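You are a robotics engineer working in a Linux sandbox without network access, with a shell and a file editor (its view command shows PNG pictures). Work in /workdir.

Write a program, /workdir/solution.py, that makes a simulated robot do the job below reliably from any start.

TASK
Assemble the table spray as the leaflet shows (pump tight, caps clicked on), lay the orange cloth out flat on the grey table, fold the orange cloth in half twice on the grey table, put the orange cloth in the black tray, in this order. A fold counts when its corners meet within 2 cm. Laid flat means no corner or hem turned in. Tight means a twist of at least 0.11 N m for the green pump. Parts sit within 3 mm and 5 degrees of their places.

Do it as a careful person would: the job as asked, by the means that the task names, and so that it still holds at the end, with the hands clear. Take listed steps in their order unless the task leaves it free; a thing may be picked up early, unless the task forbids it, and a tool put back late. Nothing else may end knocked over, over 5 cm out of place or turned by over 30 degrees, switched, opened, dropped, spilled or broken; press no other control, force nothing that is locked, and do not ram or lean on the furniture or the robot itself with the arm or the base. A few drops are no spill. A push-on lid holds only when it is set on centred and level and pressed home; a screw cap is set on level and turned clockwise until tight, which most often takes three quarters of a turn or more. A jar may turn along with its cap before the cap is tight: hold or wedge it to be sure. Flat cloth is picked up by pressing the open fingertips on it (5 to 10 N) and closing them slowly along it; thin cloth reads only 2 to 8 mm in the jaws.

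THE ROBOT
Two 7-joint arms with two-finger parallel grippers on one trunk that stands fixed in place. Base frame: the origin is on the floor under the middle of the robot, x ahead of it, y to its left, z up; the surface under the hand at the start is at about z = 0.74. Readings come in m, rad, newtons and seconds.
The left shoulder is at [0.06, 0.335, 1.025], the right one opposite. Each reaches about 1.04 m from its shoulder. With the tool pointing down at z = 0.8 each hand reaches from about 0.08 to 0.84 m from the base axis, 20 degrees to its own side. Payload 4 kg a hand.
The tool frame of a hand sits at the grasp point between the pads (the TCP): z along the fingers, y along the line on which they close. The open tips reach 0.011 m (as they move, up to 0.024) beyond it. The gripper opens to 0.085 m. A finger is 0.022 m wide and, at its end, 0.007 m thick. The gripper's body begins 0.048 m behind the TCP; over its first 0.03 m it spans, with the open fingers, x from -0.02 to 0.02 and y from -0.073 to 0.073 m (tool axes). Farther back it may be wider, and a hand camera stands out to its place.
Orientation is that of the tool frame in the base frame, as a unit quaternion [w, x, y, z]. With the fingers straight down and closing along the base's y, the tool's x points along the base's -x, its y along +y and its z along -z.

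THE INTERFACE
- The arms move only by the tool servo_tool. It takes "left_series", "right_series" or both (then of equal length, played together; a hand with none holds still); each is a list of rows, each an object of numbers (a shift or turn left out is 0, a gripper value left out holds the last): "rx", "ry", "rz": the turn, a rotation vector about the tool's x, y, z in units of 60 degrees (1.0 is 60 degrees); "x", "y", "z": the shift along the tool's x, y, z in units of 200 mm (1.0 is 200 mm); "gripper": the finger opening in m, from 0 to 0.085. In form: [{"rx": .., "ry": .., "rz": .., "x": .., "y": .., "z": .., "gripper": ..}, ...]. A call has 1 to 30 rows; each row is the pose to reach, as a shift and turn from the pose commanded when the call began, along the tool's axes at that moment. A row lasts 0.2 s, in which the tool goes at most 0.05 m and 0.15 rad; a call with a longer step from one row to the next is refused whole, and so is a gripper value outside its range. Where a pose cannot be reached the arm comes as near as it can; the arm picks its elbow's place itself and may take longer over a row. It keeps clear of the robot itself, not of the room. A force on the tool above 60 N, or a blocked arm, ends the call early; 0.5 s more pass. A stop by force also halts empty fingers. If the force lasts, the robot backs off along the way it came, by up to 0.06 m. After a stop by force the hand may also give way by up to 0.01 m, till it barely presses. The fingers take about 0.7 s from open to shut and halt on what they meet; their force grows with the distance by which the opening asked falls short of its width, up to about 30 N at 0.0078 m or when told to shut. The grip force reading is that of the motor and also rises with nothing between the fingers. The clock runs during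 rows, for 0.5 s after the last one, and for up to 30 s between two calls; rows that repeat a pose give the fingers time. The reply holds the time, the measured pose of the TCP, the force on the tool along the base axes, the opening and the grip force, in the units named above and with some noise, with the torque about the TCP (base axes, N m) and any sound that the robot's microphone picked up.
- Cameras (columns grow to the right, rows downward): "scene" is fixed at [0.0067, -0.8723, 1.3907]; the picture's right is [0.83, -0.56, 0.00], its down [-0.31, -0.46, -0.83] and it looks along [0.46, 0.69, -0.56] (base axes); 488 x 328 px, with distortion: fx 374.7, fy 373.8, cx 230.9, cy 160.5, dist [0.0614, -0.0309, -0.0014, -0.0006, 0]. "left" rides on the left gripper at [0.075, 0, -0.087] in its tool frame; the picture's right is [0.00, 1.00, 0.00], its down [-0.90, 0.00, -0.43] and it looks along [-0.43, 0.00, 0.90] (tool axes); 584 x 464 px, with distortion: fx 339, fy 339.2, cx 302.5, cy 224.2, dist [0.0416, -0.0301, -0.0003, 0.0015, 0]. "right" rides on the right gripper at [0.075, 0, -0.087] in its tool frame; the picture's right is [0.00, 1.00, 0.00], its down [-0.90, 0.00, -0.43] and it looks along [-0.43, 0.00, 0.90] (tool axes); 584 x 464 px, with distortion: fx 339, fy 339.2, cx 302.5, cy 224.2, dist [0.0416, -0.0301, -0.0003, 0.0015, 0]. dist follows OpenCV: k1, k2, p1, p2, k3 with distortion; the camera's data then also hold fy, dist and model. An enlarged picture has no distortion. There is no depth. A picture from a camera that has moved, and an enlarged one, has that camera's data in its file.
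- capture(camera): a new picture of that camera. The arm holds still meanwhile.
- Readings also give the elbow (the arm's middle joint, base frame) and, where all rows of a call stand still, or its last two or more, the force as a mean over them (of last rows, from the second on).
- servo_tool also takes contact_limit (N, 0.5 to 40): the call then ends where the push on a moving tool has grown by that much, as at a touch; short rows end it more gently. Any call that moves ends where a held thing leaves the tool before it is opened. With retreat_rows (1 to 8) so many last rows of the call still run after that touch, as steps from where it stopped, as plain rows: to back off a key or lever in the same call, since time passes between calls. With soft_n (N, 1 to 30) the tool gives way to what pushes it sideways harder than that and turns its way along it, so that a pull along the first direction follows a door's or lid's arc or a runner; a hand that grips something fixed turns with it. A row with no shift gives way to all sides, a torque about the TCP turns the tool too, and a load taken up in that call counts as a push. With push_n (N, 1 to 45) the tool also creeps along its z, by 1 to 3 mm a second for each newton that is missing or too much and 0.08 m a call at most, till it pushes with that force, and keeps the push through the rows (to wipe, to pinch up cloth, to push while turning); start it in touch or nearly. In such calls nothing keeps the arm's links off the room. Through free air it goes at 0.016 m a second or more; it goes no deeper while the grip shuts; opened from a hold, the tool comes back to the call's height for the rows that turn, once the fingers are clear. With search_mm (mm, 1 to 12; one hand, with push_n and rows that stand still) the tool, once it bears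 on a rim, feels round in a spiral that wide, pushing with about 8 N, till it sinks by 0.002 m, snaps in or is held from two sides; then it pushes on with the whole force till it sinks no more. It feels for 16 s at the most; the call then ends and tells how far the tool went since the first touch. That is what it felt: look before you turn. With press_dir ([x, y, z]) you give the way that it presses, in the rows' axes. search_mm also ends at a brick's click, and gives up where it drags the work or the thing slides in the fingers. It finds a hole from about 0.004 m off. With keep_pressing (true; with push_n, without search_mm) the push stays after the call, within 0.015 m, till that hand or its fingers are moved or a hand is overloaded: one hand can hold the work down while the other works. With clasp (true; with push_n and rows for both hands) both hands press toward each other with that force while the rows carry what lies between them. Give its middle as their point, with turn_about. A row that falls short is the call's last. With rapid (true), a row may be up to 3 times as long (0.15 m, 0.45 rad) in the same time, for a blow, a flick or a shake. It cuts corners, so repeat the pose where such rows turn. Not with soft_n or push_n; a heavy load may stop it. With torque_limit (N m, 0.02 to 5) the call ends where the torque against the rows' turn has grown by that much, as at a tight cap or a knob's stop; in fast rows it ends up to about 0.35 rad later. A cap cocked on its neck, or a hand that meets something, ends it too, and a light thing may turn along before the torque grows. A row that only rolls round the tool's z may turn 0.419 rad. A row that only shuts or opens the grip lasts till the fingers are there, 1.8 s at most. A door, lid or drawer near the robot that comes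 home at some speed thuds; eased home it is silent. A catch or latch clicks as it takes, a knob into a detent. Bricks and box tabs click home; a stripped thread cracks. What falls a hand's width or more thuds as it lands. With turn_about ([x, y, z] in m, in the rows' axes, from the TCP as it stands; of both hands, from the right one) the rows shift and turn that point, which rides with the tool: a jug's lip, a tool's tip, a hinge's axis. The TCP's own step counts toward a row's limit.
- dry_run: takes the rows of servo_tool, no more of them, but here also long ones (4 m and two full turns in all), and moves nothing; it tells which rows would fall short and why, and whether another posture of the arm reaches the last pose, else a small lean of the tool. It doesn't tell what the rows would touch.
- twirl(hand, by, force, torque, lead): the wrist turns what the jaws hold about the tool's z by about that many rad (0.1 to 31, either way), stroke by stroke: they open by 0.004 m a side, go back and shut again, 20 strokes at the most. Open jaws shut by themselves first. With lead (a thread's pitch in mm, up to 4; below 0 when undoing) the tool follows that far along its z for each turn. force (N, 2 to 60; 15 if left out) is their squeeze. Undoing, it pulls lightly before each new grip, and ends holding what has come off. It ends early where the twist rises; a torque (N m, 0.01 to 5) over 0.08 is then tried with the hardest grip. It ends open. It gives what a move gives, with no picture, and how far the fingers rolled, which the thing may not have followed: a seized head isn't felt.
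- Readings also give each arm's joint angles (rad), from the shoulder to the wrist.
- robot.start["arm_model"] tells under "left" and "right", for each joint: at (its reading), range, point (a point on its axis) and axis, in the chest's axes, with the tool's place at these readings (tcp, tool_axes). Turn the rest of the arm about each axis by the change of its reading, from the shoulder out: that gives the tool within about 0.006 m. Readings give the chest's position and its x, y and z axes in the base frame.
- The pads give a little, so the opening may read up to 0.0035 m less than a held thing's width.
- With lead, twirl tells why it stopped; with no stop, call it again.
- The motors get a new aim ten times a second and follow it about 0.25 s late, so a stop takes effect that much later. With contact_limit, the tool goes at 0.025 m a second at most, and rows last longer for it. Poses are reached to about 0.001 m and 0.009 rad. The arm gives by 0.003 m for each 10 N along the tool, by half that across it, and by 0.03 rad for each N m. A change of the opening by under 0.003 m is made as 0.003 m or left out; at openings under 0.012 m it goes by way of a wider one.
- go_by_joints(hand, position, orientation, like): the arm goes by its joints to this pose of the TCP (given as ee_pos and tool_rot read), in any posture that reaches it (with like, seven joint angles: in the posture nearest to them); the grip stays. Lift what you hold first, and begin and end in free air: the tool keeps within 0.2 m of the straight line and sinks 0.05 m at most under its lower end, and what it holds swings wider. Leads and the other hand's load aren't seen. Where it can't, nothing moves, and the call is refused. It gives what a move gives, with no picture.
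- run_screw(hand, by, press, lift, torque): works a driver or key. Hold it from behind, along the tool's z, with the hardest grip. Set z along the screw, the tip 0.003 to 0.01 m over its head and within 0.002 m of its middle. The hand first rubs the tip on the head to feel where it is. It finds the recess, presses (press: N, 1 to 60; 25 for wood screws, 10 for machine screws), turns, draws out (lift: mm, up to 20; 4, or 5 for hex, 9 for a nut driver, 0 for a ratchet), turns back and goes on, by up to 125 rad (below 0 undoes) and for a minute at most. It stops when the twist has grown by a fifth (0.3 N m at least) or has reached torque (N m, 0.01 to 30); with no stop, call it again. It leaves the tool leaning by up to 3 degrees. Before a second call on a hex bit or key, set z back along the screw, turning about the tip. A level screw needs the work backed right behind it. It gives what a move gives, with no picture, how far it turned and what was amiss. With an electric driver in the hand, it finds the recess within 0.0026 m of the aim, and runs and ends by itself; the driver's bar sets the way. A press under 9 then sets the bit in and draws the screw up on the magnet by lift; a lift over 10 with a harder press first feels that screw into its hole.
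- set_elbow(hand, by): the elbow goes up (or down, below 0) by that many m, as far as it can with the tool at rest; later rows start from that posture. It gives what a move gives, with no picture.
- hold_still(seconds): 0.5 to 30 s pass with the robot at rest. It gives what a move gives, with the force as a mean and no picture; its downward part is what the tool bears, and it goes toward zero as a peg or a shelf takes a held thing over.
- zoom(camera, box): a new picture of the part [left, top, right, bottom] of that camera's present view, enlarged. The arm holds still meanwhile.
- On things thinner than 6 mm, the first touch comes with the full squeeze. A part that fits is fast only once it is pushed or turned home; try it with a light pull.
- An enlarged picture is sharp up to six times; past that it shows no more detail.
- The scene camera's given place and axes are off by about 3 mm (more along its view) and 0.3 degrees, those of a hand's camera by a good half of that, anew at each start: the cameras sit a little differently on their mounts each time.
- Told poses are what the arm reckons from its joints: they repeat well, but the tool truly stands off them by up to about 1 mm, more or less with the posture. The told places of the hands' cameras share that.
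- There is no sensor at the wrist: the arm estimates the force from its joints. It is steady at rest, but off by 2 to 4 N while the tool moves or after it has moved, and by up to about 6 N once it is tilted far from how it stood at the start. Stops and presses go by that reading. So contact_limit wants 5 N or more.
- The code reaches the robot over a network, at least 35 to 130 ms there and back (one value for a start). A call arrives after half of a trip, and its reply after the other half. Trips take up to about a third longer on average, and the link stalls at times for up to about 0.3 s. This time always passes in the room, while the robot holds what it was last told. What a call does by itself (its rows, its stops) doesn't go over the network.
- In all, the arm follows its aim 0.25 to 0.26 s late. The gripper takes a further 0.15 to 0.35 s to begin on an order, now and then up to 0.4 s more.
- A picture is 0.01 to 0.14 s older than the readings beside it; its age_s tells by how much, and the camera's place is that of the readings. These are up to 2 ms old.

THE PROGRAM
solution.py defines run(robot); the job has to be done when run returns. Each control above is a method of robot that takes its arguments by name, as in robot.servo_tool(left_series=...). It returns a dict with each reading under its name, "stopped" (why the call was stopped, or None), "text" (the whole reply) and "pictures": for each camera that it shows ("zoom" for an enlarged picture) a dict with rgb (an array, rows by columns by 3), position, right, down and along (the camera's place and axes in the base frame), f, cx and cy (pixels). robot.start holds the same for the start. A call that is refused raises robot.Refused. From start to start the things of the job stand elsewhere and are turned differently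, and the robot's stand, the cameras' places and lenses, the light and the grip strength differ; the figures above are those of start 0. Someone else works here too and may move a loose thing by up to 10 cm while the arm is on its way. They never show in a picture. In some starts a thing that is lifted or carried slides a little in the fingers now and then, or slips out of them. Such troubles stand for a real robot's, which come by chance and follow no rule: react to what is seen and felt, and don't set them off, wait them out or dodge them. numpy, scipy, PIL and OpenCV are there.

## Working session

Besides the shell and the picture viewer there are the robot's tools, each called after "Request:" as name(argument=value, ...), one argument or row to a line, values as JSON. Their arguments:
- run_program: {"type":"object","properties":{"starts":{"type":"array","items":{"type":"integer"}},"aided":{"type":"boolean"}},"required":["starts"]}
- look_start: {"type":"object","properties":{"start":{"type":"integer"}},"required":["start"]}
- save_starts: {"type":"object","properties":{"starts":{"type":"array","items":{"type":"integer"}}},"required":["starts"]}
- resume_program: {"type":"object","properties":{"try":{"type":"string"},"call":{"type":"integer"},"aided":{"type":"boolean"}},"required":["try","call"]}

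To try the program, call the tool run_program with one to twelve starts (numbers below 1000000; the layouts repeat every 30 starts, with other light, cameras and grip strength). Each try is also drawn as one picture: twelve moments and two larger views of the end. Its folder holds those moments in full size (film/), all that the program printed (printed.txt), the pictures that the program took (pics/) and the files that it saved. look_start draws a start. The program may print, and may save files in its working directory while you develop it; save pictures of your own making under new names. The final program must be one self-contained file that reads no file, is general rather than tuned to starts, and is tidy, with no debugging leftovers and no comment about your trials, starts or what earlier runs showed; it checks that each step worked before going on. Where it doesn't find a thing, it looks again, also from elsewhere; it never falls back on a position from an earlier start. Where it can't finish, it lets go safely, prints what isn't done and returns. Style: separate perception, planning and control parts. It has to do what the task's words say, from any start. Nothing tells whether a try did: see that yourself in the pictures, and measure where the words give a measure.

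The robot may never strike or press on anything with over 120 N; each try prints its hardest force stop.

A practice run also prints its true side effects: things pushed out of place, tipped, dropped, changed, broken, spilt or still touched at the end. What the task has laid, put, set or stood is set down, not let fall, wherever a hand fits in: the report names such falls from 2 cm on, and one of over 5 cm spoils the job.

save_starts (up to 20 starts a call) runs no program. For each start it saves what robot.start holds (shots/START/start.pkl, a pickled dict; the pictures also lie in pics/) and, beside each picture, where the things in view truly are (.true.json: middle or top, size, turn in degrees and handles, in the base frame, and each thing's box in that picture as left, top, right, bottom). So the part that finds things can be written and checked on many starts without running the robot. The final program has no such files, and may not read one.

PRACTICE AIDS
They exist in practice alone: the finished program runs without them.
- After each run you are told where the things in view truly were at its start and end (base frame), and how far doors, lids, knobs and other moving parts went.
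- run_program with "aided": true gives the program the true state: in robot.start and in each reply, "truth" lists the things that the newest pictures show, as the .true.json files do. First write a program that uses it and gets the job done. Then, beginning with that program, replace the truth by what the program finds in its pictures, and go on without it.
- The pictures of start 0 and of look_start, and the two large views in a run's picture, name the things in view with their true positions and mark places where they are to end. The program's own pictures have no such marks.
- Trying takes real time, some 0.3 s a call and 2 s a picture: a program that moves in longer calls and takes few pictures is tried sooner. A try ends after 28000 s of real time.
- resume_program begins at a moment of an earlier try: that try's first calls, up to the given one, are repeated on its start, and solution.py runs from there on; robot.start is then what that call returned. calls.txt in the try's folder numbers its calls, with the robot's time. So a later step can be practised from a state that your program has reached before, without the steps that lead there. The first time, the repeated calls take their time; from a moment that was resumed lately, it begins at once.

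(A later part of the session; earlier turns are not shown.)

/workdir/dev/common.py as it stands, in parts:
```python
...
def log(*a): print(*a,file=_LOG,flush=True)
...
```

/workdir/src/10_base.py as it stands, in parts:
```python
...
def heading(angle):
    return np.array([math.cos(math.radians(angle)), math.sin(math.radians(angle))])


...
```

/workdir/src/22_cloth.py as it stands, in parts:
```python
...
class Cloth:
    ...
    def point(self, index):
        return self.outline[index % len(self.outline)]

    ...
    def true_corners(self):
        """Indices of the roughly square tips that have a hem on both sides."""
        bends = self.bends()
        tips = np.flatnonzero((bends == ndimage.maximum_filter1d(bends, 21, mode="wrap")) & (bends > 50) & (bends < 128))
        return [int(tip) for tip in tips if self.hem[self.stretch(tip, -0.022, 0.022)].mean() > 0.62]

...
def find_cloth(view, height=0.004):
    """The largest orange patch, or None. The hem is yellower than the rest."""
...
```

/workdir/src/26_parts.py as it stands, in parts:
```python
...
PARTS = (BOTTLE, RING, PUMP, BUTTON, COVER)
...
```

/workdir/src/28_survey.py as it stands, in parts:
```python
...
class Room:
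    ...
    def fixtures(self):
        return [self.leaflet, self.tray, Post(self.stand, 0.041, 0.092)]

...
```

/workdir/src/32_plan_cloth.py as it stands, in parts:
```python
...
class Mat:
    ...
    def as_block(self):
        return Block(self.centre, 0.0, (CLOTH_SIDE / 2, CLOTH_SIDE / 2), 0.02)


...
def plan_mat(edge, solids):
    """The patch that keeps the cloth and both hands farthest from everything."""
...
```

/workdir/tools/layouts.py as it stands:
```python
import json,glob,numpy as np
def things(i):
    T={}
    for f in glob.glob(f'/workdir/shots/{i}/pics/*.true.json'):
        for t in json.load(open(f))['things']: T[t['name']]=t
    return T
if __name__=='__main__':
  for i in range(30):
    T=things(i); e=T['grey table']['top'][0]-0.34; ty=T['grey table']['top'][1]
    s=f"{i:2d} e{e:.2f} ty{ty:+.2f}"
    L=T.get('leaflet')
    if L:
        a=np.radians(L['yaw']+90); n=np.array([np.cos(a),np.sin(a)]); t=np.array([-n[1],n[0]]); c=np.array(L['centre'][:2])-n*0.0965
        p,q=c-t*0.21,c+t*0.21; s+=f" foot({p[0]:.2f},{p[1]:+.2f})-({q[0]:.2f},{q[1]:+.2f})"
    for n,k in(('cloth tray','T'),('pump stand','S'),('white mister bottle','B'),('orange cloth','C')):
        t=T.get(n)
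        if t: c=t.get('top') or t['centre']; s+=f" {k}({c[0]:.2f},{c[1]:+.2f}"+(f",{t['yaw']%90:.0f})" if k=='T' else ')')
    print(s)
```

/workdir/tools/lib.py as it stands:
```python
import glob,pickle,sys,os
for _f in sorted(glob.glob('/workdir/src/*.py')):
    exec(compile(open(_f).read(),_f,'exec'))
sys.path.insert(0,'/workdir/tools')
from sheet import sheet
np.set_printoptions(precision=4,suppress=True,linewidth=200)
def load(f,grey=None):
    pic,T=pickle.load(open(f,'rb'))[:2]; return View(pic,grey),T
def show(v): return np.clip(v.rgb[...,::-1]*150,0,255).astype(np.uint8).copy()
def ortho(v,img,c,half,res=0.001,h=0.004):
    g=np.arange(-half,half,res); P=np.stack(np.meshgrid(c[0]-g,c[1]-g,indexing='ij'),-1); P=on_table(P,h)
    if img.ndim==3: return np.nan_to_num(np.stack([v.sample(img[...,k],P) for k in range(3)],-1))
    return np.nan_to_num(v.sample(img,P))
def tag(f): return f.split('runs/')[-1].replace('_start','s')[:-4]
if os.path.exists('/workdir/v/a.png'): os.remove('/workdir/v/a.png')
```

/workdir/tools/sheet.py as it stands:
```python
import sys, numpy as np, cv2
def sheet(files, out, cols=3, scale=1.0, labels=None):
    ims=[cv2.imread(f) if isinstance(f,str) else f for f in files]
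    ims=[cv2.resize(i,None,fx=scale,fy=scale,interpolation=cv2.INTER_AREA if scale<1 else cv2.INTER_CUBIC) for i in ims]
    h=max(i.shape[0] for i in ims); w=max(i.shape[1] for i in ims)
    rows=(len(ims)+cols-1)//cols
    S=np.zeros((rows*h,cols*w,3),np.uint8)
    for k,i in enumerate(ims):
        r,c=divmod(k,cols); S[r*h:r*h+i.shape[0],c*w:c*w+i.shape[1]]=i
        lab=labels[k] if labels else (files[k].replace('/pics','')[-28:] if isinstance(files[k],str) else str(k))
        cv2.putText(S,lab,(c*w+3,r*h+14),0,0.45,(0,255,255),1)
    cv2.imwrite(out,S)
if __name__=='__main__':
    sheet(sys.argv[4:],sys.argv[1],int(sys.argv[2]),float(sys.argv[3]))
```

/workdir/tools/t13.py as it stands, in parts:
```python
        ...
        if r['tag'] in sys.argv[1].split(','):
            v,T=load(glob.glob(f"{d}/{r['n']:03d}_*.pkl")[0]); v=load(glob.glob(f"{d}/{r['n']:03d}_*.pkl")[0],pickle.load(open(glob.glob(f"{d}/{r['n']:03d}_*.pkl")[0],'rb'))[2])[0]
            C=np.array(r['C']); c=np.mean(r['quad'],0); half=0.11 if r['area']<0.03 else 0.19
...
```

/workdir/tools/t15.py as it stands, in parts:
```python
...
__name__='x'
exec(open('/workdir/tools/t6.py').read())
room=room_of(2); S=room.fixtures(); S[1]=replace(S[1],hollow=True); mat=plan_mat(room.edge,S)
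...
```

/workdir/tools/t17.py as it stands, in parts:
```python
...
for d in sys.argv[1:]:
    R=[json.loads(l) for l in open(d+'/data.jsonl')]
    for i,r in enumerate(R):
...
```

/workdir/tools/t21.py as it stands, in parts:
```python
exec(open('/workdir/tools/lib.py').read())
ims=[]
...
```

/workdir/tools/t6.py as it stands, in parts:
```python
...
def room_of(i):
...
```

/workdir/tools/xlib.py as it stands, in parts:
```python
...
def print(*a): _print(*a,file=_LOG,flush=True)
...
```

View /workdir/v/a.png

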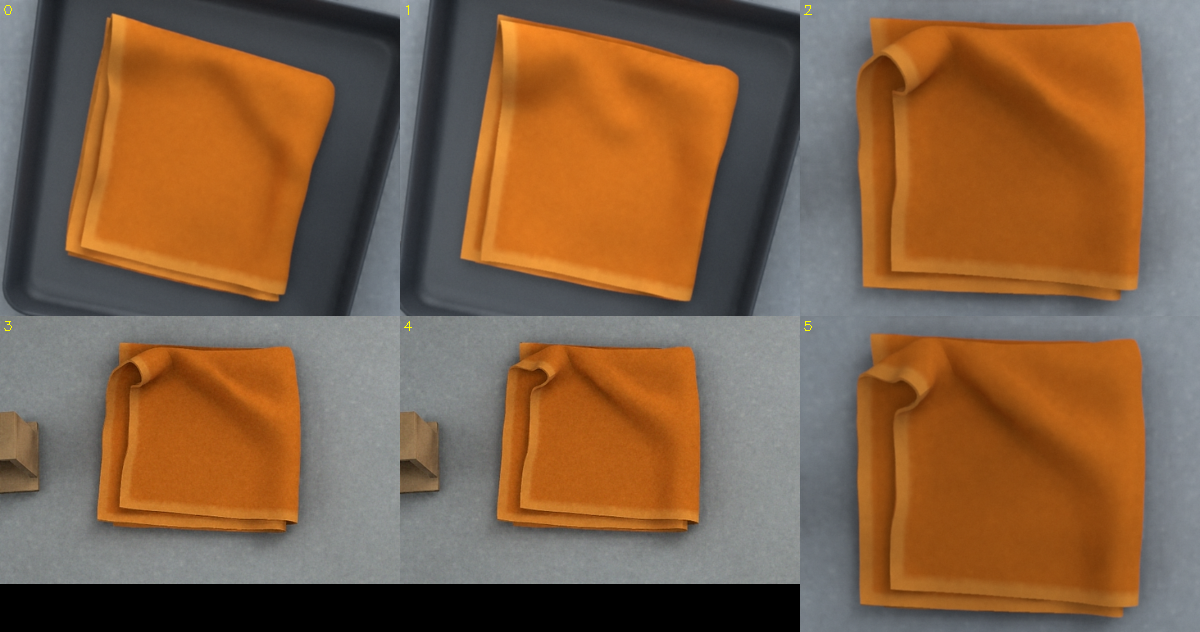

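```bash
cd /workdir && for s in 61 62 65 69 72; do echo $s; grep "^SEEN lay\|^SPAN" runs/024_start$s/log.txt | cut -c10-150 | awk '{printf "%s%s", $0, (/area/?"\n":" ")}' | sed 's/sides//;s/gaps/g/;s/area//' ; done | cut -c1-150 | head -90
```

```text
61
 [221, 307, 109, 161] g [0, 79, 9, 2]  0.0290 hem 0.68 0 True tc 3 | true [96, 54, 259, 240] 0.33
179  [219, 111, 204, 283] g [9, 0, 0, 11]  0.0426 hem 0.86 93 True tc 3 | true [207, 60, 279, 245] 0.5
212  [294, 295, 285, 287] g [2, 1, 2, 0]  0.0853 hem 1.00 0 True tc 4 | true [295, 295, 289, 292] 1.0
 [99, 154, 75, 178] g [6, 9, 2, 19]  0.0136 hem 0.13 544 True tc 0 | true [14, 36, 20, 16] 0.16
206  [105, 135, 144, 105] g [0, 3, 18, 3]  0.0157 hem 0.29 36 True tc 2 | true [57, 47, 17, 27] 0.18
200  [194, 133, 210, 116] g [5, 0, 13, 5]  0.0266 hem 0.44 430 True tc 2 | true [30, 189, 4, 164] 0.3
 [194, 133, 209, 116] g [5, 0, 12, 5]  0.0266 hem 0.44 442 True tc 2 | true [30, 189, 4, 164] 0.3
 [194, 135, 209, 116] g [5, 0, 14, 5]  0.0266 hem 0.44 441 True tc 3 | true [30, 189, 4, 164] 0.3
 [194, 133, 208, 116] g [5, 0, 12, 5]  0.0266 hem 0.44 427 True tc 2 | true [30, 189, 4, 164] 0.3
 [235, 88, 248, 102] g [1, 1, 7, 29]  0.0234 hem 0.41 395 True tc 3 | true [105, 172, 44, 44] 0.27
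286  [265, 286, 78, 256] g [7, 2, 3, 0]  0.0376 hem 0.50 716 True tc 2 | true [243, 174, 80, 273] 0.44
262  [245, 228, 291, 288] g [6, 3, 3, 0]  0.0674 hem 0.81 279 True tc 3 | true [252, 167, 290, 277] 0.79
 [245, 228, 291, 289] g [5, 3, 3, 0]  0.0674 hem 0.80 252 True tc 3 | true [252, 167, 290, 277] 0.79
 [245, 228, 291, 289] g [6, 3, 2, 0]  0.0674 hem 0.81 248 True tc 3 | true [252, 167, 290, 277] 0.79
 [245, 228, 291, 289] g [6, 3, 3, 0]  0.0674 hem 0.80 259 True tc 3 | true [252, 167, 290, 277] 0.79
 [245, 228, 291, 288] g [5, 4, 3, 0]  0.0674 hem 0.81 251 True tc 3 | true [252, 167, 290, 277] 0.79
 [245, 228, 291, 289] g [5, 4, 3, 0]  0.0673 hem 0.80 242 True tc 3 | true [252, 167, 290, 277] 0.79
 [245, 228, 291, 289] g [5, 3, 3, 0]  0.0674 hem 0.80 255 True tc 3 | true [252, 167, 290, 277] 0.79
 [245, 228, 291, 289] g [5, 3, 3, 0]  0.0674 hem 0.80 260 True tc 3 | true [252, 167, 290, 277] 0.79
62
 [124, 313, 220, 117] g [0, 22, 48, 1]  0.0271 hem 0.56 108 True tc 3 | true [100, 70, 256, 249] 0.32
219  [291, 294, 277, 289] g [0, 0, 5, 1]  0.0839 hem 0.98 0 True tc 4 | true [292, 272, 291, 298] 0.97
276  [295, 292, 289, 292] g [0, 1, 0, 2]  0.0862 hem 1.00 0 True tc 4 | true [294, 294, 296, 296] 0.99
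 [165, 79, 234, 100] g [13, 1, 39, 8]  0.0158 hem 0.31 157 True tc 1 | true [32, 74, 80, 18] 0.19
175  [201, 137, 194, 157] g [5, 0, 26, 7]  0.0295 hem 0.31 745 True tc 1 | true [42, 123, 185, 41] 0.34
138  [204, 256, 193, 295] g [4, 9, 1, 2]  0.0546 hem 0.68 590 True tc 3 | true [105, 287, 253, 187] 0.63
246  [278, 265, 191, 302] g [3, 1, 1, 1]  0.0649 hem 0.62 629 True tc 1 | true [118, 288, 251, 278] 0.76
270  [269, 300, 271, 291] g [5, 1, 2, 1]  0.0788 hem 0.74 0 True tc 2 | true [249, 297, 243, 293] 0.91
280  [265, 302, 269, 293] g [2, 1, 2, 2]  0.0791 hem 0.73 0 True tc 2 | true [247, 297, 243, 293] 0.92
271  [263, 301, 267, 296] g [2, 1, 2, 2]  0.0791 hem 0.71 0 True tc 1 | true [246, 297, 241, 293] 0.92
230  [262, 301, 265, 293] g [1, 1, 2, 1]  0.0784 hem 0.69 0 True tc 1 | true [245, 297, 240, 292] 0.9
 [344, 56, 378, 68] g [0, 0, 6, 9]  0.0316 hem 0.44 0 True tc 2 | true [207, 185, 237, 156] 0.38
 [338, 54, 381, 70] g [0, 2, 6, 13]  0.0307 hem 0.41 0 True tc 3 | true [208, 186, 233, 160] 0.37
 [372, 57, 384, 24] g [0, 7, 10, 10]  0.0301 hem 0.41 0 True tc 3 | true [205, 188, 236, 158] 0.37
225  [249, 272, 235, 107] g [0, 3, 4, 4]  0.0492 hem 0.52 296 True tc 2 | true [191, 251, 228, 85] 0.58
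179  [290, 230, 304, 257] g [1, 0, 1, 3]  0.0720 hem 0.73 0 True tc 2 | true [295, 228, 253, 225] 0.84
279  [293, 296, 293, 294] g [1, 0, 4, 0]  0.0865 hem 0.96 0 True tc 3 | true [296, 290, 296, 296] 0.99
65
 [244, 330, 166, 102] g [2, 42, 51, 28]  0.0243 hem 0.44 41 True tc 3 | true [95, 66, 248, 240] 0.29
248  [294, 295, 258, 302] g [2, 1, 2, 8]  0.0813 hem 0.97 0 True tc 4 | true [296, 259, 296, 297] 0.94
270  [268, 301, 271, 295] g [1, 2, 0, 1]  0.0795 hem 0.73 0 True tc 2 | true [293, 250, 299, 242] 0.92
274  [268, 301, 273, 297] g [3, 2, 0, 3]  0.0790 hem 0.74 0 True tc 3 | true [292, 260, 299, 244] 0.91
281  [294, 296, 290, 297] g [3, 1, 1, 1]  0.0858 hem 1.00 0 True tc 4 | true [293, 295, 299, 296] 0.99
69
 [186, 108, 225, 199] g [5, 5, 2, 50]  0.0310 hem 0.56 36 True tc 2 | true [106, 36, 230, 249] 0.36
210  [292, 285, 293, 287] g [0, 1, 7, 1]  0.0835 hem 0.85 0 True tc 3 | true [284, 293, 290, 293] 0.97
269  [287, 295, 294, 294] g [2, 0, 2, 2]  0.0857 hem 0.84 0 True tc 2 | true [283, 291, 293, 298] 0.99
277  [295, 298, 292, 295] g [2, 3, 3, 5]  0.0862 hem 0.89 0 True tc 3 | true [295, 296, 286, 294] 1.0
271  [285, 297, 294, 295] g [0, 3, 2, 1]  0.0859 hem 0.81 0 True tc 3 | true [282, 295, 295, 298] 0.99
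 [288, 293, 293, 295] g [0, 3, 1, 1]  0.0857 hem 0.82 0 True tc 3 | true [284, 295, 293, 296] 0.99
272  [291, 298, 293, 293] g [2, 3, 3, 1]  0.0863 hem 0.93 0 True tc 3 | true [290, 297, 292, 294] 0.99
276  [294, 297, 290, 294] g [1, 4, 2, 1]  0.0860 hem 0.97 0 True tc 4 | true [292, 293, 292, 297] 0.99
72
 [238, 143, 179, 120] g [0, 9, 4, 23]  0.0312 hem 0.59 129 True tc 1 | true [90, 34, 216, 245] 0.36
154  [289, 259, 259, 232] g [3, 14, 3, 2]  0.0669 hem 0.73 0 True tc 2 | true [256, 246, 261, 169] 0.78
237  [290, 294, 293, 290] g [1, 1, 0, 2]  0.0857 hem 1.00 0 True tc 4 | true [294, 292, 290, 294] 1.0
```

```bash
cd /workdir && cat > tools/t22.py <<'E'
exec(open('/workdir/tools/lib.py').read())
import json
ims=[]
for a in sys.argv[1:]:
    d,sl=a.split(':',1); d=glob.glob(f'runs/{d}')[0]; R=[r for r in map(json.loads,open(d+'/data.jsonl')) if r['tag']=='seenlay']
    for r in eval(f'R[{sl}]'):
        f=glob.glob(f"{d}/{r['n']:03d}_*.pkl")[0]; v=load(f,pickle.load(open(f,'rb'))[2])[0]; cloth=find_cloth(v); c=cloth.centre; half=0.2; res=half/130
        im=ortho(v,np.clip(v.rgb[...,::-1]*150,0,255),c,half,res,0.004).astype(np.uint8).copy()
        px=lambda p:tuple(int(x) for x in (((c-p[:2])+half)/res)[::-1])
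        for p in np.array(r['C']): cv2.circle(im,px(p),2,(255,0,0),-1)
        for i in cloth.true_corners(): cv2.circle(im,px(cloth.point(i)),5,(0,160,0),1)
        nxt=[l for l in open(d+'/log.txt') if 'push_n' in l and int(l.split('[')[1].split(']')[0])>r['n']][:1]
        import re
        for m in re.findall(r' [LR] \[([-\d.]+), ([-\d.]+)',nxt[0] if nxt else ''): cv2.drawMarker(im,px(np.array(m,float)),(255,255,255),cv2.MARKER_CROSS,8)
        cv2.putText(im,f"{d[-2:]} {r['n']} {r['open']}",(3,14),0,0.45,(0,255,255),1); ims.append(im[:260,:260])
sheet(ims,'/workdir/v/a.png',6,1.0,['']*len(ims))
E
python3 tools/t22.py 024_start61:4:16 024_start62:0:6 024_start65:0:6 024_start69:4:10
```

```text
(no output)
```

View /workdir/v/a.png

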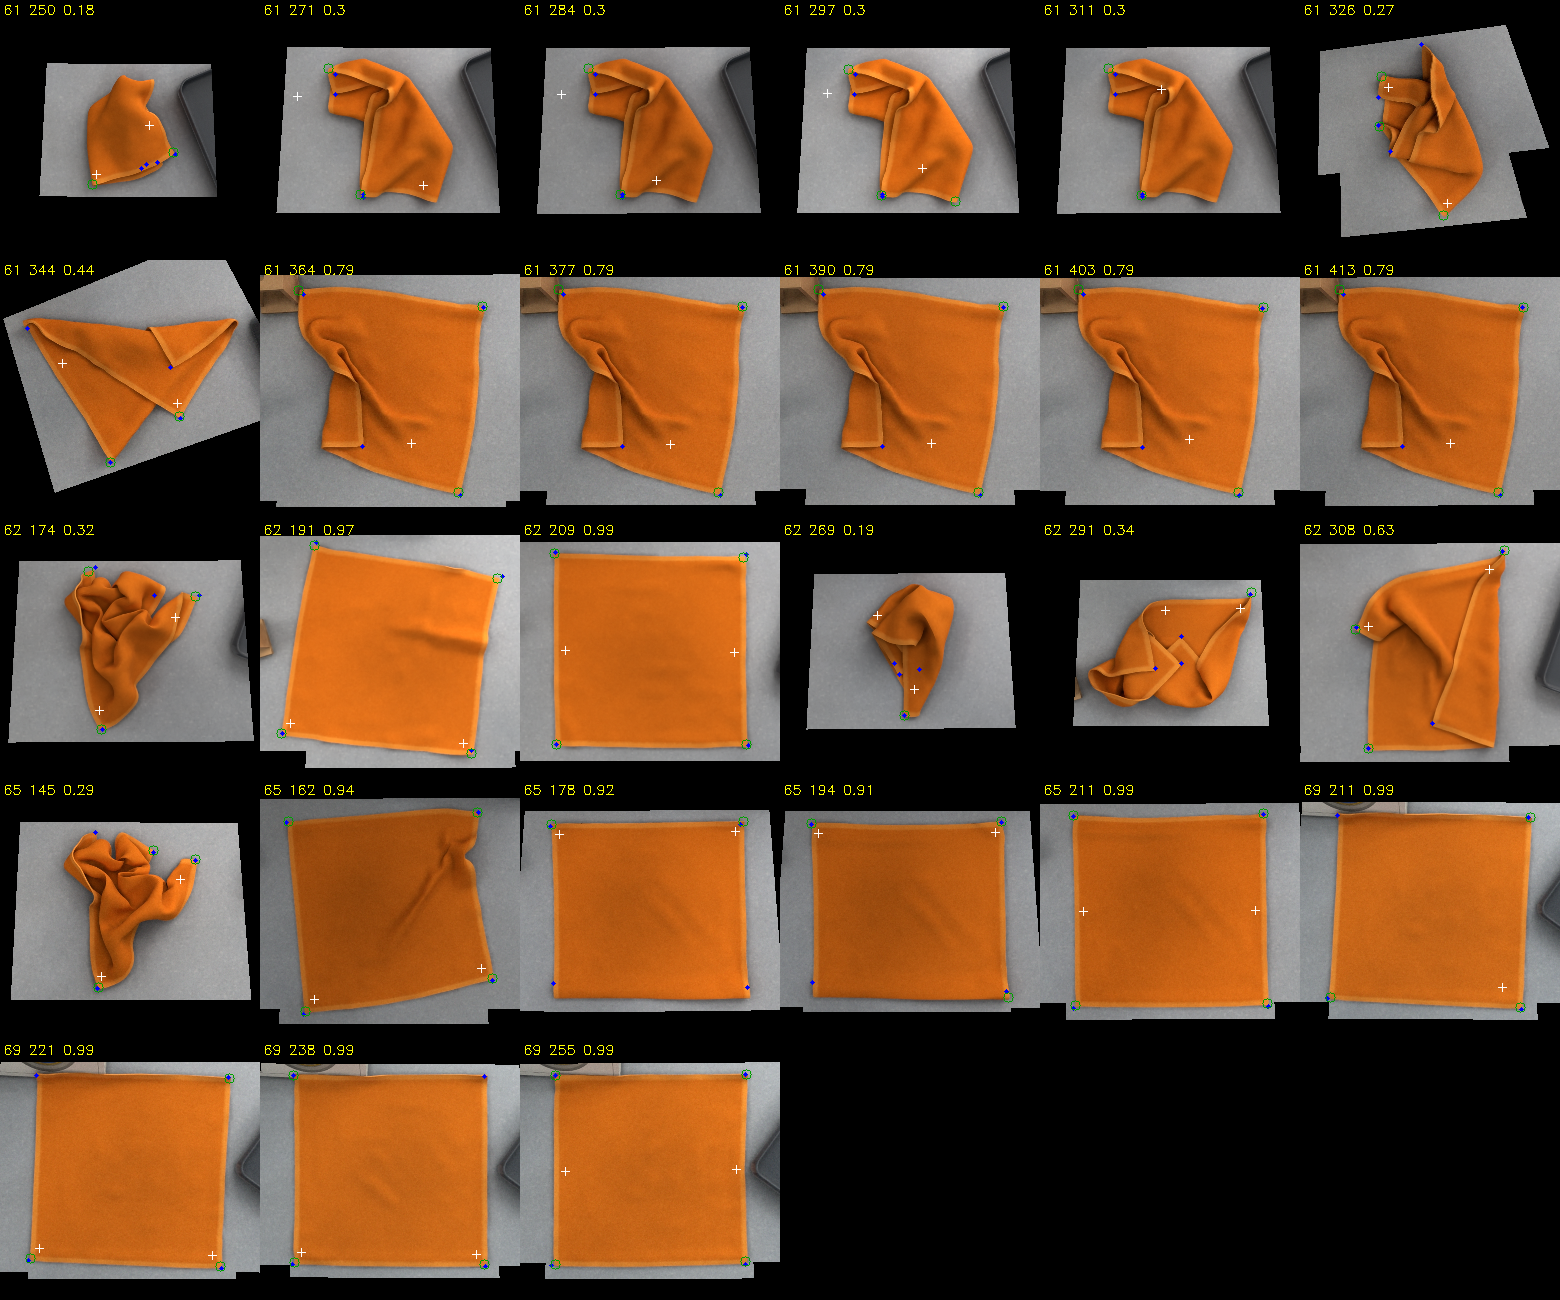

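```bash
cd /workdir && grep -c "out of reach" runs/024_start*/log.txt | tr '\n' ' '; echo; grep -h -o "{'[a-z]* hand out of reach.*" runs/024_start*/log.txt | sed 's/[0-9.]\+/N/g' | sort | uniq -c | sort -rn | head -12 | cut -c1-260; grep -n "out of reach" runs/024_start61/log.txt | head -3 | cut -c1-60; sed -n '/\[255\]/,/\[281\]/p' runs/024_start61/log.txt | grep "^  \[" | sed 's/F\[[^]]*\]//g;s/ o0[0-9.]* g[0-9]*//g' | cut -c1-330
```

```text
runs/024_start61/log.txt:71 runs/024_start62/log.txt:14 runs/024_start63/log.txt:0 runs/024_start64/log.txt:0 runs/024_start65/log.txt:33 runs/024_start66/log.txt:7 runs/024_start67/log.txt:8 runs/024_start68/log.txt:9 runs/024_start69/log.txt:4 runs/024_start70/log.txt:5 runs/024_start71/log.txt:9 runs/024_start72/log.txt:2 
     57 {'left hand out of reach, approached as far as the arm can': 'row N (row N: joint N at its end (N is at the shoulder); short by N m and N rad)'}
     44 {'right hand out of reach, approached as far as the arm can': 'row N'}
     31 {'left hand out of reach, approached as far as the arm can': 'row N'}
     13 {'right hand out of reach, approached as far as the arm can': 'row N (row N: the arm would meet the other arm; short by N m and N rad)'}
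      7 {'left hand out of reach, approached as far as the arm can': 'row N (row N: joint N at its end (N is at the shoulder); short by N m and N rad)', 'stops so far': N}
      4 {'left hand out of reach, approached as far as the arm can': 'row N (row N: the arm would meet the other arm; short by N m and N rad)'}
      3 {'right hand out of reach, approached as far as the arm can': 'row N (row N: the arm would meet the other arm; short by N m and N rad)', 'stops so far': N}
      1 {'right hand out of reach, approached as far as the arm can': 'row N (row N: the arm would meet the other arm; short by N m and N rad)', 'the right forearm leant on something, up to N N': ''}
      1 {'right hand out of reach, approached as far as the arm can': "row N (row N: the arm would meet the robot's body; short by N m and N rad)"}
      1 {'left hand out of reach, approached as far as the arm can': 'row N (row N: joint N at its end (N is at the shoulder); short by N m and N rad)', 'the right forearm leant on something, up to N N': ''}
142:  [149] 313.9 set_e {'hand': 'right', 'by': 0.3} R [0.60
183:  [182] 405.2 set_e {'hand': 'left', 'by': 0.3} L [0.423
244:  [230] 535.4 set_e {'hand': 'left', 'by': 0.3} L [0.545
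  [255] 601.1 servo {'push_n': 7} L [0.4775, -0.0488, 0.7672] y98 l[ 10. -11.] e[-2, -3, 0]  R [0.554, -0.1303, 0.7731] y204 l[0. 0.] e[1, -1, 0]   
  [256] 609.3 servo {'push_n': 7} L [0.4763, -0.0502, 0.7668] y98 l[ 10. -11.] e[-2, -2, 0]  R [0.5525, -0.13, 0.7751] y204 l[ 0. -0.] e[1, -1, 0]   
  [257] 611.0 servo  L [0.4776, -0.049, 0.7762] y98 l[ 10. -11.] e[-2, -3, 0]  R [0.5537, -0.1303, 0.7844] y204 l[ 0. -0.] e[1, -1, 0]   
  [258] 615.9 servo  L [0.3617, 0.1366, 1.1058] y90 l[  0. -12.] e[-2, -4, 0]  R [0.3619, 0.0179, 1.1049] y90 l[-0. 12.] e[-1, 1, 0]   
  [259] 616.9 servo {'contact_limit': 5} L [0.3621, 0.1481, 1.1054] y90 l[  0. -12.] e[-2, -4, 0]  R [0.3623, 0.0062, 1.1043] y90 l[-0. 12.] e[-1, 1, 0]  r 4 (left hand): the held thing left the tool; the commanded pose is now the measured one 
  [260] 619.6 servo {'contact_limit': 5} L [0.3622, 0.1862, 1.1042] y90 l[ -0. -12.] e[-2, -5, 0]  R [0.3621, -0.0284, 1.1039] y90 l[ 0. 12.] e[-1, 1, 0]   
  [261] 621.6 servo  L [0.2881, 0.156, 1.0984] y90 l[-15. -12.] e[-2, -5, 0]  R [0.2884, -0.0546, 1.0987] y90 l[-15.  12.] e[-1, 2, 0]   
  [262] 628.2 servo  L [0.6006, 0.1564, 0.7741] y90 l[ -0. -12.] e[-2, -8, 0]  R [0.6021, -0.0517, 0.7787] y90 l[-0. 12.] e[-2, 4, 0]   
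  [263] 630.6 servo  L [0.6001, 0.1566, 0.7749] y90 l[ -0. -12.] e[-2, -8, 0]  R [0.603, -0.0517, 0.78] y90 l[-0. 12.] e[-2, 4, 0]   
  [264] 633.0 servo  L [0.6007, 0.164, 0.8692] y90 l[ -0. -12.] e[-2, -8, 0]  R [0.6017, -0.0601, 0.8706] y90 l[-0. 12.] e[-2, 4, 0]   
  [265] 637.1 servo  R [0.3291, -0.5005, 1.0403] y180 l[0. 0.] e[4, 10, 2]   
  [266] 641.1 servo  L [0.4541, 0.0138, 1.1358] y180 l[15.  0.] e[-5, -5, -1]   
  [268] 644.3 servo  L [0.3316, 0.5008, 1.0424] y180 l[-0.  0.] e[1, -4, 1]   
  [269] 647.9 servo  R [0.4668, -0.0691, 1.136] y180 l[15. -0.] e[3, -3, 0]   
  [272] 653.0 servo  L [0.5636, 0.082, 1.024] y184 l[ 0. -0.] e[11, 10, -10]  R [0.4334, -0.1137, 1.0361] y86 l[ 2. -0.] e[0, 0, 0]   {'left hand out of reach, approached as far as the arm can': 'row 13 (row 13: joint 1 at its end (1 is at the shoulder); short by 0.005 m and 0.0 rad)'}
  [273] 653.8 set_e {'hand': 'left', 'by': 0.3} L [0.5636, 0.082, 1.0241] y184 l[ 0. -0.] e[11, 10, -10]   {'left hand out of reach, approached as far as the arm can': 'row 1'}
  [274] 654.6 servo  L [0.5652, 0.082, 1.024] y184 l[ 0. -0.] e[11, 10, -10]  R [0.4309, -0.1172, 1.0304] y81 l[1. 0.] e[0, 0, 0]   {'left hand out of reach, approached as far as the arm can': 'row 1 (row 1: joint 1 at its end (1 is at the shoulder); short by 0.026 m and 0.0 rad)'}
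  [275] 655.8 servo  L [0.569, 0.0766, 1.001] y185 l[ 0. -0.] e[11, 11, -10]  R [0.4312, -0.1169, 0.9953] y79 l[ 1. -0.] e[0, -1, 0]   {'left hand out of reach, approached as far as the arm can': 'row 3 (row 3: joint 1 at its end (1 is at the shoulder); short by 0.013 m and 0.0 rad)'}
  [276] 657.8 servo {'push_n': 7} L [0.5693, 0.0766, 0.9816] y185 l[ 0. -0.] e[11, 11, -11]  R [0.4313, -0.1166, 0.969] y79 l[ 1. -0.] e[1, -1, 0]   
  [277] 661.1 servo {'push_n': 7} L [0.569, 0.0764, 0.9702] y185 l[ 0. -0.] e[11, 11, -11]  R [0.431, -0.1169, 0.9486] y79 l[1. 0.] e[1, -1, 0]   
  [278] 662.5 servo  L [0.5691, 0.0768, 0.9827] y185 l[ 0. -0.] e[11, 11, -11]  R [0.4314, -0.1168, 0.9602] y79 l[1. 0.] e[1, -1, 0]   
  [279] 664.0 servo  L [0.5691, 0.0769, 0.9825] y185 l[ 0. -0.] e[11, 11, -11]  R [0.4312, -0.1169, 0.9611] y79 l[1. 0.] e[1, -1, 0]   
  [280] 665.2 servo  L [0.5689, 0.0778, 1.0071] y185 l[ 0. -0.] e[12, 11, -12]  R [0.4301, -0.1169, 0.9956] y79 l[1. 0.] e[0, 0, 0]   {'left hand out of reach, approached as far as the arm can': 'row 3 (row 3: joint 1 at its end (1 is at the shoulder); short by 0.01 m and 0.0 rad)'}
  [281] 668.6 servo  L [0.3304, 0.5004, 1.0397] y180 l[ 0. -0.] e[4, 22, -15]   
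```

```bash
cd /workdir && for s in 62 63 65 66 67 68 69 70 71 72; do echo "== $s"; grep "out of reach\|leant\|blocked" runs/024_start$s/log.txt | sed 's/F\[[^]]*\]//g;s/ o0[0-9.]* g[0-9]*//g;s/hand out of reach//;s/servo//;s/\(\.[0-9][0-9]\)[0-9]*/\1/g' | cut -c1-250 | head -4; done; python3 - <<'E'
import pickle,numpy as np
s=pickle.load(open('/workdir/shots/0/start.pkl','rb')); m=s['arm_model']
for side in m:
    print(side); print(m[side]) if side=='left' else None
E
```

```text
== 62
  [176] 360.1 set_e {'hand': 'right', 'by': 0.3} R [0.44, -0.13, 1.02] y153 l[12. -9.] e[2, -3, 0]   {'right , approached as far as the arm can': 'row 1'}
  [211] 455.6 set_e {'hand': 'left', 'by': 0.3} L [0.44, 0.10, 1.01] y90 l[-0.  0.] e[-3, -6, 0]   {'left , approached as far as the arm can': 'row 1'}
  [226] 503.4 set_e {'hand': 'left', 'by': 0.3} L [0.36, -0.01, 1.02] y1 l[20.  0.] e[-1, 0, 0]   {'left , approached as far as the arm can': 'row 1'}
  [227] 504.6 set_e {'hand': 'right', 'by': 0.3} R [0.49, -0.01, 1.02] y181 l[-10.  -0.] e[2, -3, -1]   {'right , approached as far as the arm can': 'row 1'}
== 63
== 65
  [147] 307.9 set_e {'hand': 'right', 'by': 0.3} R [0.38, -0.03, 1.01] y161 l[-0. -0.] e[-3, 3, 0]   {'right , approached as far as the arm can': 'row 1'}
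  [213] 491.8 set_e {'hand': 'right', 'by': 0.3} R [0.41, 0.03, 1.02] y270 l[-0.  0.] e[1, -1, 0]   {'right , approached as far as the arm can': 'row 1'}
  [238] 571.9   L [0.52, 0.15, 0.94] y225 l[-31.  18.] e[-1, -3, 0]   {'left , approached as far as the arm can': 'row 3 (row 3: joint 6 at its end (1 is at the shoulder); short by 0.03 m and 0.0 rad)'}
  [240] 572.9   L [0.52, 0.15, 0.94] y225 l[-31.  18.] e[-1, -3, 0]   {'left , approached as far as the arm can': 'row 1 (row 1: joint 6 at its end (1 is at the shoulder); short by 0.03 m and 0.0 rad)'}
== 66
  [192] 433.5 set_e {'hand': 'right', 'by': 0.3} R [0.33, 0.12, 1.02] y196 l[0. 0.] e[2, -1, 0]   {'right , approached as far as the arm can': 'row 1'}
  [253] 610.4 set_e {'hand': 'right', 'by': 0.3} R [0.51, -0.01, 1.02] y146 l[ 6. 14.] e[0, -1, 0]   {'right , approached as far as the arm can': 'row 1'}
  [273] 662.6 set_e {'hand': 'left', 'by': 0.3} L [0.58, 0.15, 1.02] y280 l[0. 0.] e[-1, -4, 0]   {'left , approached as far as the arm can': 'row 1'}
  [294] 715.8 set_e {'hand': 'right', 'by': 0.3} R [0.55, -0.08, 1.01] y185 l[0. 0.] e[2, -3, -1]   {'right , approached as far as the arm can': 'row 1'}
== 67
  [190] 394.3 set_e {'hand': 'right', 'by': 0.3} R [0.28, 0.19, 1.01] y187 l[ 0. -0.] e[5, -2, 0]   {'right , approached as far as the arm can': 'row 1'}
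  [207] 437.8 set_e {'hand': 'left', 'by': 0.3} L [0.42, 0.21, 1.01] y92 l[-0. -0.] e[0, 0, 0]   {'left , approached as far as the arm can': 'row 1'}
  [222] 485.4 set_e {'hand': 'left', 'by': 0.3} L [0.50, 0.09, 1.02] y179 l[-20.   0.] e[0, 1, 0]   {'left , approached as far as the arm can': 'row 1'}
  [223] 486.5 set_e {'hand': 'right', 'by': 0.3} R [0.36, 0.09, 1.02] y180 l[20.  0.] e[8, -3, -1]   {'right , approached as far as the arm can': 'row 1'}
== 68
  [175] 380.0   L [0.40, -0.11, 1.01] y191 l[12.  1.] e[8, 4, -1]  R [0.65, -0.22, 1.03] y180 l[15.  1.] e[1, -3, -1]   {'left , approached as far as the arm can': 'row 15 (row 15: the arm would meet the other arm; short by 0.04 m and 0.01 rad)'}
  [176] 381.9 set_e {'hand': 'left', 'by': 0.3} L [0.40, -0.11, 1.01] y191 l[12.  1.] e[1, 1, 0]   {'left , approached as far as the arm can': 'row 1'}
  [177] 383.1 set_e {'hand': 'right', 'by': 0.3} R [0.65, -0.22, 1.03] y180 l[15.  1.] e[1, -2, -1]   {'right , approached as far as the arm can': 'row 1'}
  [178] 384.4   L [0.42, -0.23, 1.01] y194 l[15.  1.] e[1, 1, 1]  R [0.67, -0.23, 1.01] y180 l[15.  1.] e[1, -2, -1]   {'left , approached as far as the arm can': 'row 4 (row 4: the arm would meet the other arm; short by 0.01 m and 0.01 rad)'}
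== 69
  [144] 287.0 set_e {'hand': 'left', 'by': 0.3} L [0.24, 0.04, 1.01] y133 l[0. 0.] e[3, 2, 0]   {'left , approached as far as the arm can': 'row 1'}
  [161] 333.2 set_e {'hand': 'right', 'by': 0.3} R [0.55, -0.09, 1.02] y179 l[-0.  0.] e[0, -1, 0]   {'right , approached as far as the arm can': 'row 1'}
  [178] 376.8 set_e {'hand': 'right', 'by': 0.3} R [0.28, -0.08, 1.02] y89 l[0. 0.] e[-3, 4, 0]   {'right , approached as far as the arm can': 'row 1'}
  [271] 639.7 set_e {'hand': 'right', 'by': 0.3} R [0.51, 0.03, 1.02] y360 l[-10.  -0.] e[-2, 3, 0]   {'right , approached as far as the arm can': 'row 1'}
== 70
  [140] 283.6 set_e {'hand': 'left', 'by': 0.3} L [0.33, -0.03, 1.02] y206 l[0. 0.] e[4, 3, 0]   {'left , approached as far as the arm can': 'row 1'}
  [242] 564.7 set_e {'hand': 'right', 'by': 0.3} R [0.49, 0.00, 1.02] y179 l[-10.   0.] e[1, -1, 0]   {'right , approached as far as the arm can': 'row 1'}
  [304] 739.8 set_e {'hand': 'right', 'by': 0.3} R [0.34, 0.00, 1.02] y233 l[0. 0.] e[-5, 5, -1]   {'right , approached as far as the arm can': 'row 1'}
  [321] 783.1 set_e {'hand': 'right', 'by': 0.3} R [0.44, -0.12, 1.01] y90 l[-0. -0.] e[-4, 9, -1]   {'right , approached as far as the arm can': 'row 1'}
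== 71
  [177] 379.0 set_e {'hand': 'right', 'by': 0.3} R [0.34, 0.09, 1.01] y226 l[14.  6.] e[-4, 3, -1]   {'right , approached as far as the arm can': 'row 1'}
  [197] 430.4 set_e {'hand': 'left', 'by': 0.3} L [0.56, -0.01, 1.01] y8 l[-0.  0.] e[2, 3, -1]   {'left , approached as far as the arm can': 'row 1'}
  [294] 706.1 set_e {'hand': 'right', 'by': 0.3} R [0.34, 0.09, 1.01] y165 l[ 0. -0.] e[4, -3, 0]   {'right , approached as far as the arm can': 'row 1'}
  [363] 897.2 set_e {'hand': 'right', 'by': 0.3} R [0.30, -0.01, 1.01] y180 l[-0. -0.] e[6, -4, -1]   {'right , approached as far as the arm can': 'row 1'}
== 72
  [144] 286.2 set_e {'hand': 'left', 'by': 0.3} L [0.52, 0.19, 1.02] y190 l[-14.  -6.] e[0, 0, 0]   {'left , approached as far as the arm can': 'row 1'}
  [192] 420.3 set_e {'hand': 'right', 'by': 0.3} R [0.46, 0.14, 1.01] y181 l[20.  0.] e[6, -3, -1]   {'right , approached as far as the arm can': 'row 1'}
left
{'at': [-0.01833, 0.33266, -0.65572, 1.49784, 0.20473, 1.37951, 2.49146], 'range': [[-3.05433, 3.05433], [-2.19911, 2.19911], [-3.05433, 3.05433], [0.03491, 2.53073], [-3.05433, 3.05433], [-2.04204, 2.04204], [-3.05433, 3.05433]], 'point': [[0.06, 0.33, -0.1284], [0.0599, 0.3354, 0.0], [0.1285, 0.343, 0.1988], [0.1936, 0.3391, 0.399], [0.353, 0.2102, 0.3608], [0.4357, 0.1472, 0.3407], [0.4358, 0.147, 0.1733]], 'axis': [[0.0, 0.0, -1.0], [-0.0182, 0.9998, 0.0], [0.3265, 0.006, 0.9452], [0.5617, 0.803, -0.1991], [0.7819, -0.5939, -0.1892], [0.6049, 0.7963, 0.0005], [0.001, -0.0001, -1.0]], 'slides': [False, False, False, False, False, False, False], 'tcp': [0.4359, 0.147, 0.0312], 'tool_axes': [[-1.0, -0.0004, -0.001], [-0.0004, 1.0, -0.0001], [0.001, -0.0001, -1.0]]}
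right
```

```bash
cd /workdir && grep "^ROOM\|^MAT\|^BOTTLE" runs/024_start{69,71}/log.txt | cut -c1-520; sed -n '/\[285\]/,/\[304\]/p' runs/024_start65/log.txt | sed 's/ o0[0-9.]* g[0-9]*//g;s/servo//;s/\(\.[0-9][0-9][0-9]\)[0-9]*/\1/g' | cut -c1-200 | grep -v "MARK"; cat > tools/t23.py <<'E'
__name__='x'
exec(open('/workdir/tools/t6.py').read())
S=np.full((5*300,6*420,3),200,np.uint8)
for i in range(30):
    room=room_of(i); im=np.full((300,420,3),200,np.uint8)
    if room is None: continue
    px=lambda p:(int((0.7-p[1])*330),int((1.0-p[0])*330))
    def box(b,c):
        q=[b.xy+heading(b.angle)*b.half[0]*s+heading(b.angle+90)*b.half[1]*t for s,t in((1,1),(1,-1),(-1,-1),(-1,1))]; cv2.polylines(im,[np.array([px(p) for p in q])],True,c,1)
    cv2.line(im,px((room.edge,0.7)),px((room.edge,-0.6)),(0,0,0)); cv2.line(im,px((0.1,room.left_end)),px((0.9,room.left_end)),(0,0,0))
    box(room.leaflet,(255,255,255)); box(room.tray,(0,0,0)); mat=plan_mat(room.edge,room.fixtures()); box(mat.as_block(),(0,0,255))
    cv2.polylines(im,[np.array([px(p) for p in room.cloth.outline])],True,(0,120,255),1); cv2.circle(im,px(room.stand),13,(40,80,130),2)
    for p,c in zip(PARTS,((255,255,255),(0,220,220),(0,140,0),(120,120,120),(255,0,0))): cv2.circle(im,px(room.places[p]),int(p.radius*330),c,-1)
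    cv2.putText(im,str(i),(5,20),0,0.7,(0,0,0),2); r,c=divmod(i,6); S[r*300:r*300+300,c*420:c*420+420]=im
cv2.imwrite('/workdir/v/a.png',cv2.resize(S,None,fx=0.7,fy=0.7,interpolation=cv2.INTER_AREA))
E
python3 tools/t23.py
```

```text
runs/024_start69/log.txt:ROOM 0.18000000000000008 Block(xy=array([0.6623, 0.26  ]), angle=-2.8524790011151078, half=(0.0965, np.float64(0.2278095487040352)), height=0.265, slope=np.float64(0.5657349126370601), hollow=False) Block(xy=array([ 0.4405, -0.2742]), angle=54.0, half=(0.11, 0.11), height=0.03, slope=0.0, hollow=False) {'bottle': array([0.4275, 0.4275]), 'yellow ring': array([0.5085, 0.261 ]), 'green pump': array([0.345, 0.33 ]), 'spray button': array([0.393, 0.498]), 'blue cover': array([0.294 , 0.2385])}
runs/024_start69/log.txt:MAT Mat(end=np.float64(0.525), y=np.float64(0.030000000000000304)) 0.698
runs/024_start69/log.txt:BOTTLE [0.4762 0.424 ] 277.3
runs/024_start71/log.txt:ROOM 0.23000000000000012 Block(xy=array([0.7728, 0.0938]), angle=-12.994761978030999, half=(0.0965, 0.21), height=0.265, slope=np.float64(0.5674402867704795), hollow=False) Block(xy=array([ 0.3885, -0.2344]), angle=11.5, half=(0.11, 0.11), height=0.03, slope=0.0, hollow=False) {'bottle': array([0.3065, 0.204 ]), 'yellow ring': array([0.419 , 0.3075]), 'green pump': array([0.551, 0.384]), 'spray button': array([0.3485, 0.441 ]), 'blue cover': array([0.5675, 0.216 ])}
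runs/024_start71/log.txt:MAT Mat(end=np.float64(0.555), y=np.float64(0.12000000000000038)) 0.696
runs/024_start71/log.txt:BOTTLE [0.3025 0.2005] 371.0
  [285] 649.2   R [0.371, 0.053, 0.944] y220 l[ 3. -3.] e[5, -4, -1] F[0.6, -1.0, 0.5] r 1 (left hand): the arm was blocked (arm near the other arm); the commanded pose is now the measured one {'stops
  [286] 650.0   L [0.521, 0.153, 0.989] y225 l[-27.  16.] e[-1, -3, 0] F[-0.3, -1.8, -3.3]  {'left hand out of reach, approached as far as the arm can': 'row 1 (row 1: joint 6 at its end (1 is at the 
SEEN st sides [144, 151, 149, 151] gaps [9, 7, 1, 2] area 0.022 hem 0.49 0 True tc 3 | true [2, 17, 7, 13] 0.27
ERRS 19 freenear 0.0 0.045
STOWPLAN 5 [-0.942  0.333] 151
  [289] 651.2   L [0.522, 0.154, 0.994] y225 l[-27.  15.] e[-1, -3, 0] F[0.6, -1.5, -2.2]  {'left hand out of reach, approached as far as the arm can': 'row 1 (row 1: joint 6 at its end (1 is at the s
  [290] 652.5   R [0.371, 0.053, 0.946] y220 l[ 3. -3.] e[6, -3, -1] F[-0.3, 0.1, 1.7]  {'right hand out of reach, approached as far as the arm can': 'row 1 (row 1: the arm would meet the other arm; s
  [291] 653.3   R [0.371, 0.053, 0.946] y220 l[ 3. -3.] e[5, -3, -1] F[-0.3, 0.0, 1.6]  {'right hand out of reach, approached as far as the arm can': 'row 1 (row 1: the arm would meet the other arm; s
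  [292] 655.4  {'push_n': 8.0} R [0.373, 0.052, 0.925] y220 l[ 3. -3.] e[5, -4, -1] F[1.3, 0.2, -3.3]  {'stops so far': 1}
  [293] 657.8  {'push_n': 8.0} R [0.384, 0.042, 0.901] y220 l[ 3. -3.] e[5, -4, -1] F[2.0, 0.8, -1.1]  {'stops so far': 1}
  [294] 662.4   R [0.356, 0.163, 0.865] y227 l[0. 0.] e[7, -4, -1] F[1.9, 1.6, -0.1]  {'right hand out of reach, approached as far as the arm can': 'row 16 (row 16: the arm would meet the other arm; s
  [295] 669.0   R [0.436, -0.060, 0.884] y237 l[0. 0.] e[4, -5, -1] F[1.9, -0.5, -0.3]  {'stops so far': 1}
  [296] 675.6   R [0.515, -0.284, 0.903] y247 l[-0. -0.] e[1, -3, -1] F[2.2, 0.1, -0.4]  {'stops so far': 1}
  [297] 682.4   R [0.425, -0.311, 0.808] y251 l[0. 0.] e[0, -2, -1] F[3.1, 0.5, 0.7]  {'stops so far': 1}
  [298] 684.5   R [0.392, -0.299, 0.776] y251 l[ 0. -0.] e[0, 0, 0] F[2.7, 0.2, -1.6]  {'stops so far': 1}
  [299] 686.1  {'push_n': 4.0} R [0.392, -0.298, 0.768] y251 l[0. 0.] e[0, 0, 0] F[2.6, 0.8, -1.3]  {'stops so far': 1}
  [300] 688.9  {'push_n': 4.0} R [0.379, -0.294, 0.767] y250 l[-0. -0.] e[0, 0, 0] F[2.3, -2.2, 6.4]  {'stops so far': 1}
  [301] 690.3   R [0.379, -0.294, 0.766] y250 l[-0. -0.] e[0, 0, 0] F[2.4, -0.8, 3.0]  {'stops so far': 1}
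  [302] 692.6   R [0.379, -0.294, 0.861] y250 l[-0. -0.] e[0, -1, 0] F[0.9, -0.4, 0.7]  {'stops so far': 1}
  [303] 693.5   L [0.521, 0.154, 0.996] y225 l[-26.  15.] e[-1, -3, 0] F[1.7, -1.8, -1.7]  {'left hand out of reach, approached as far as the arm can': 'row 1 (row 1: joint 6 at its end (1 is at the s
  [304] 697.3   R [0.391, -0.279, 0.956] y180 l[15.  0.] e[-2, 6, 0] F[0.6, -0.3, -1.1]  {'stops so far': 1}
```

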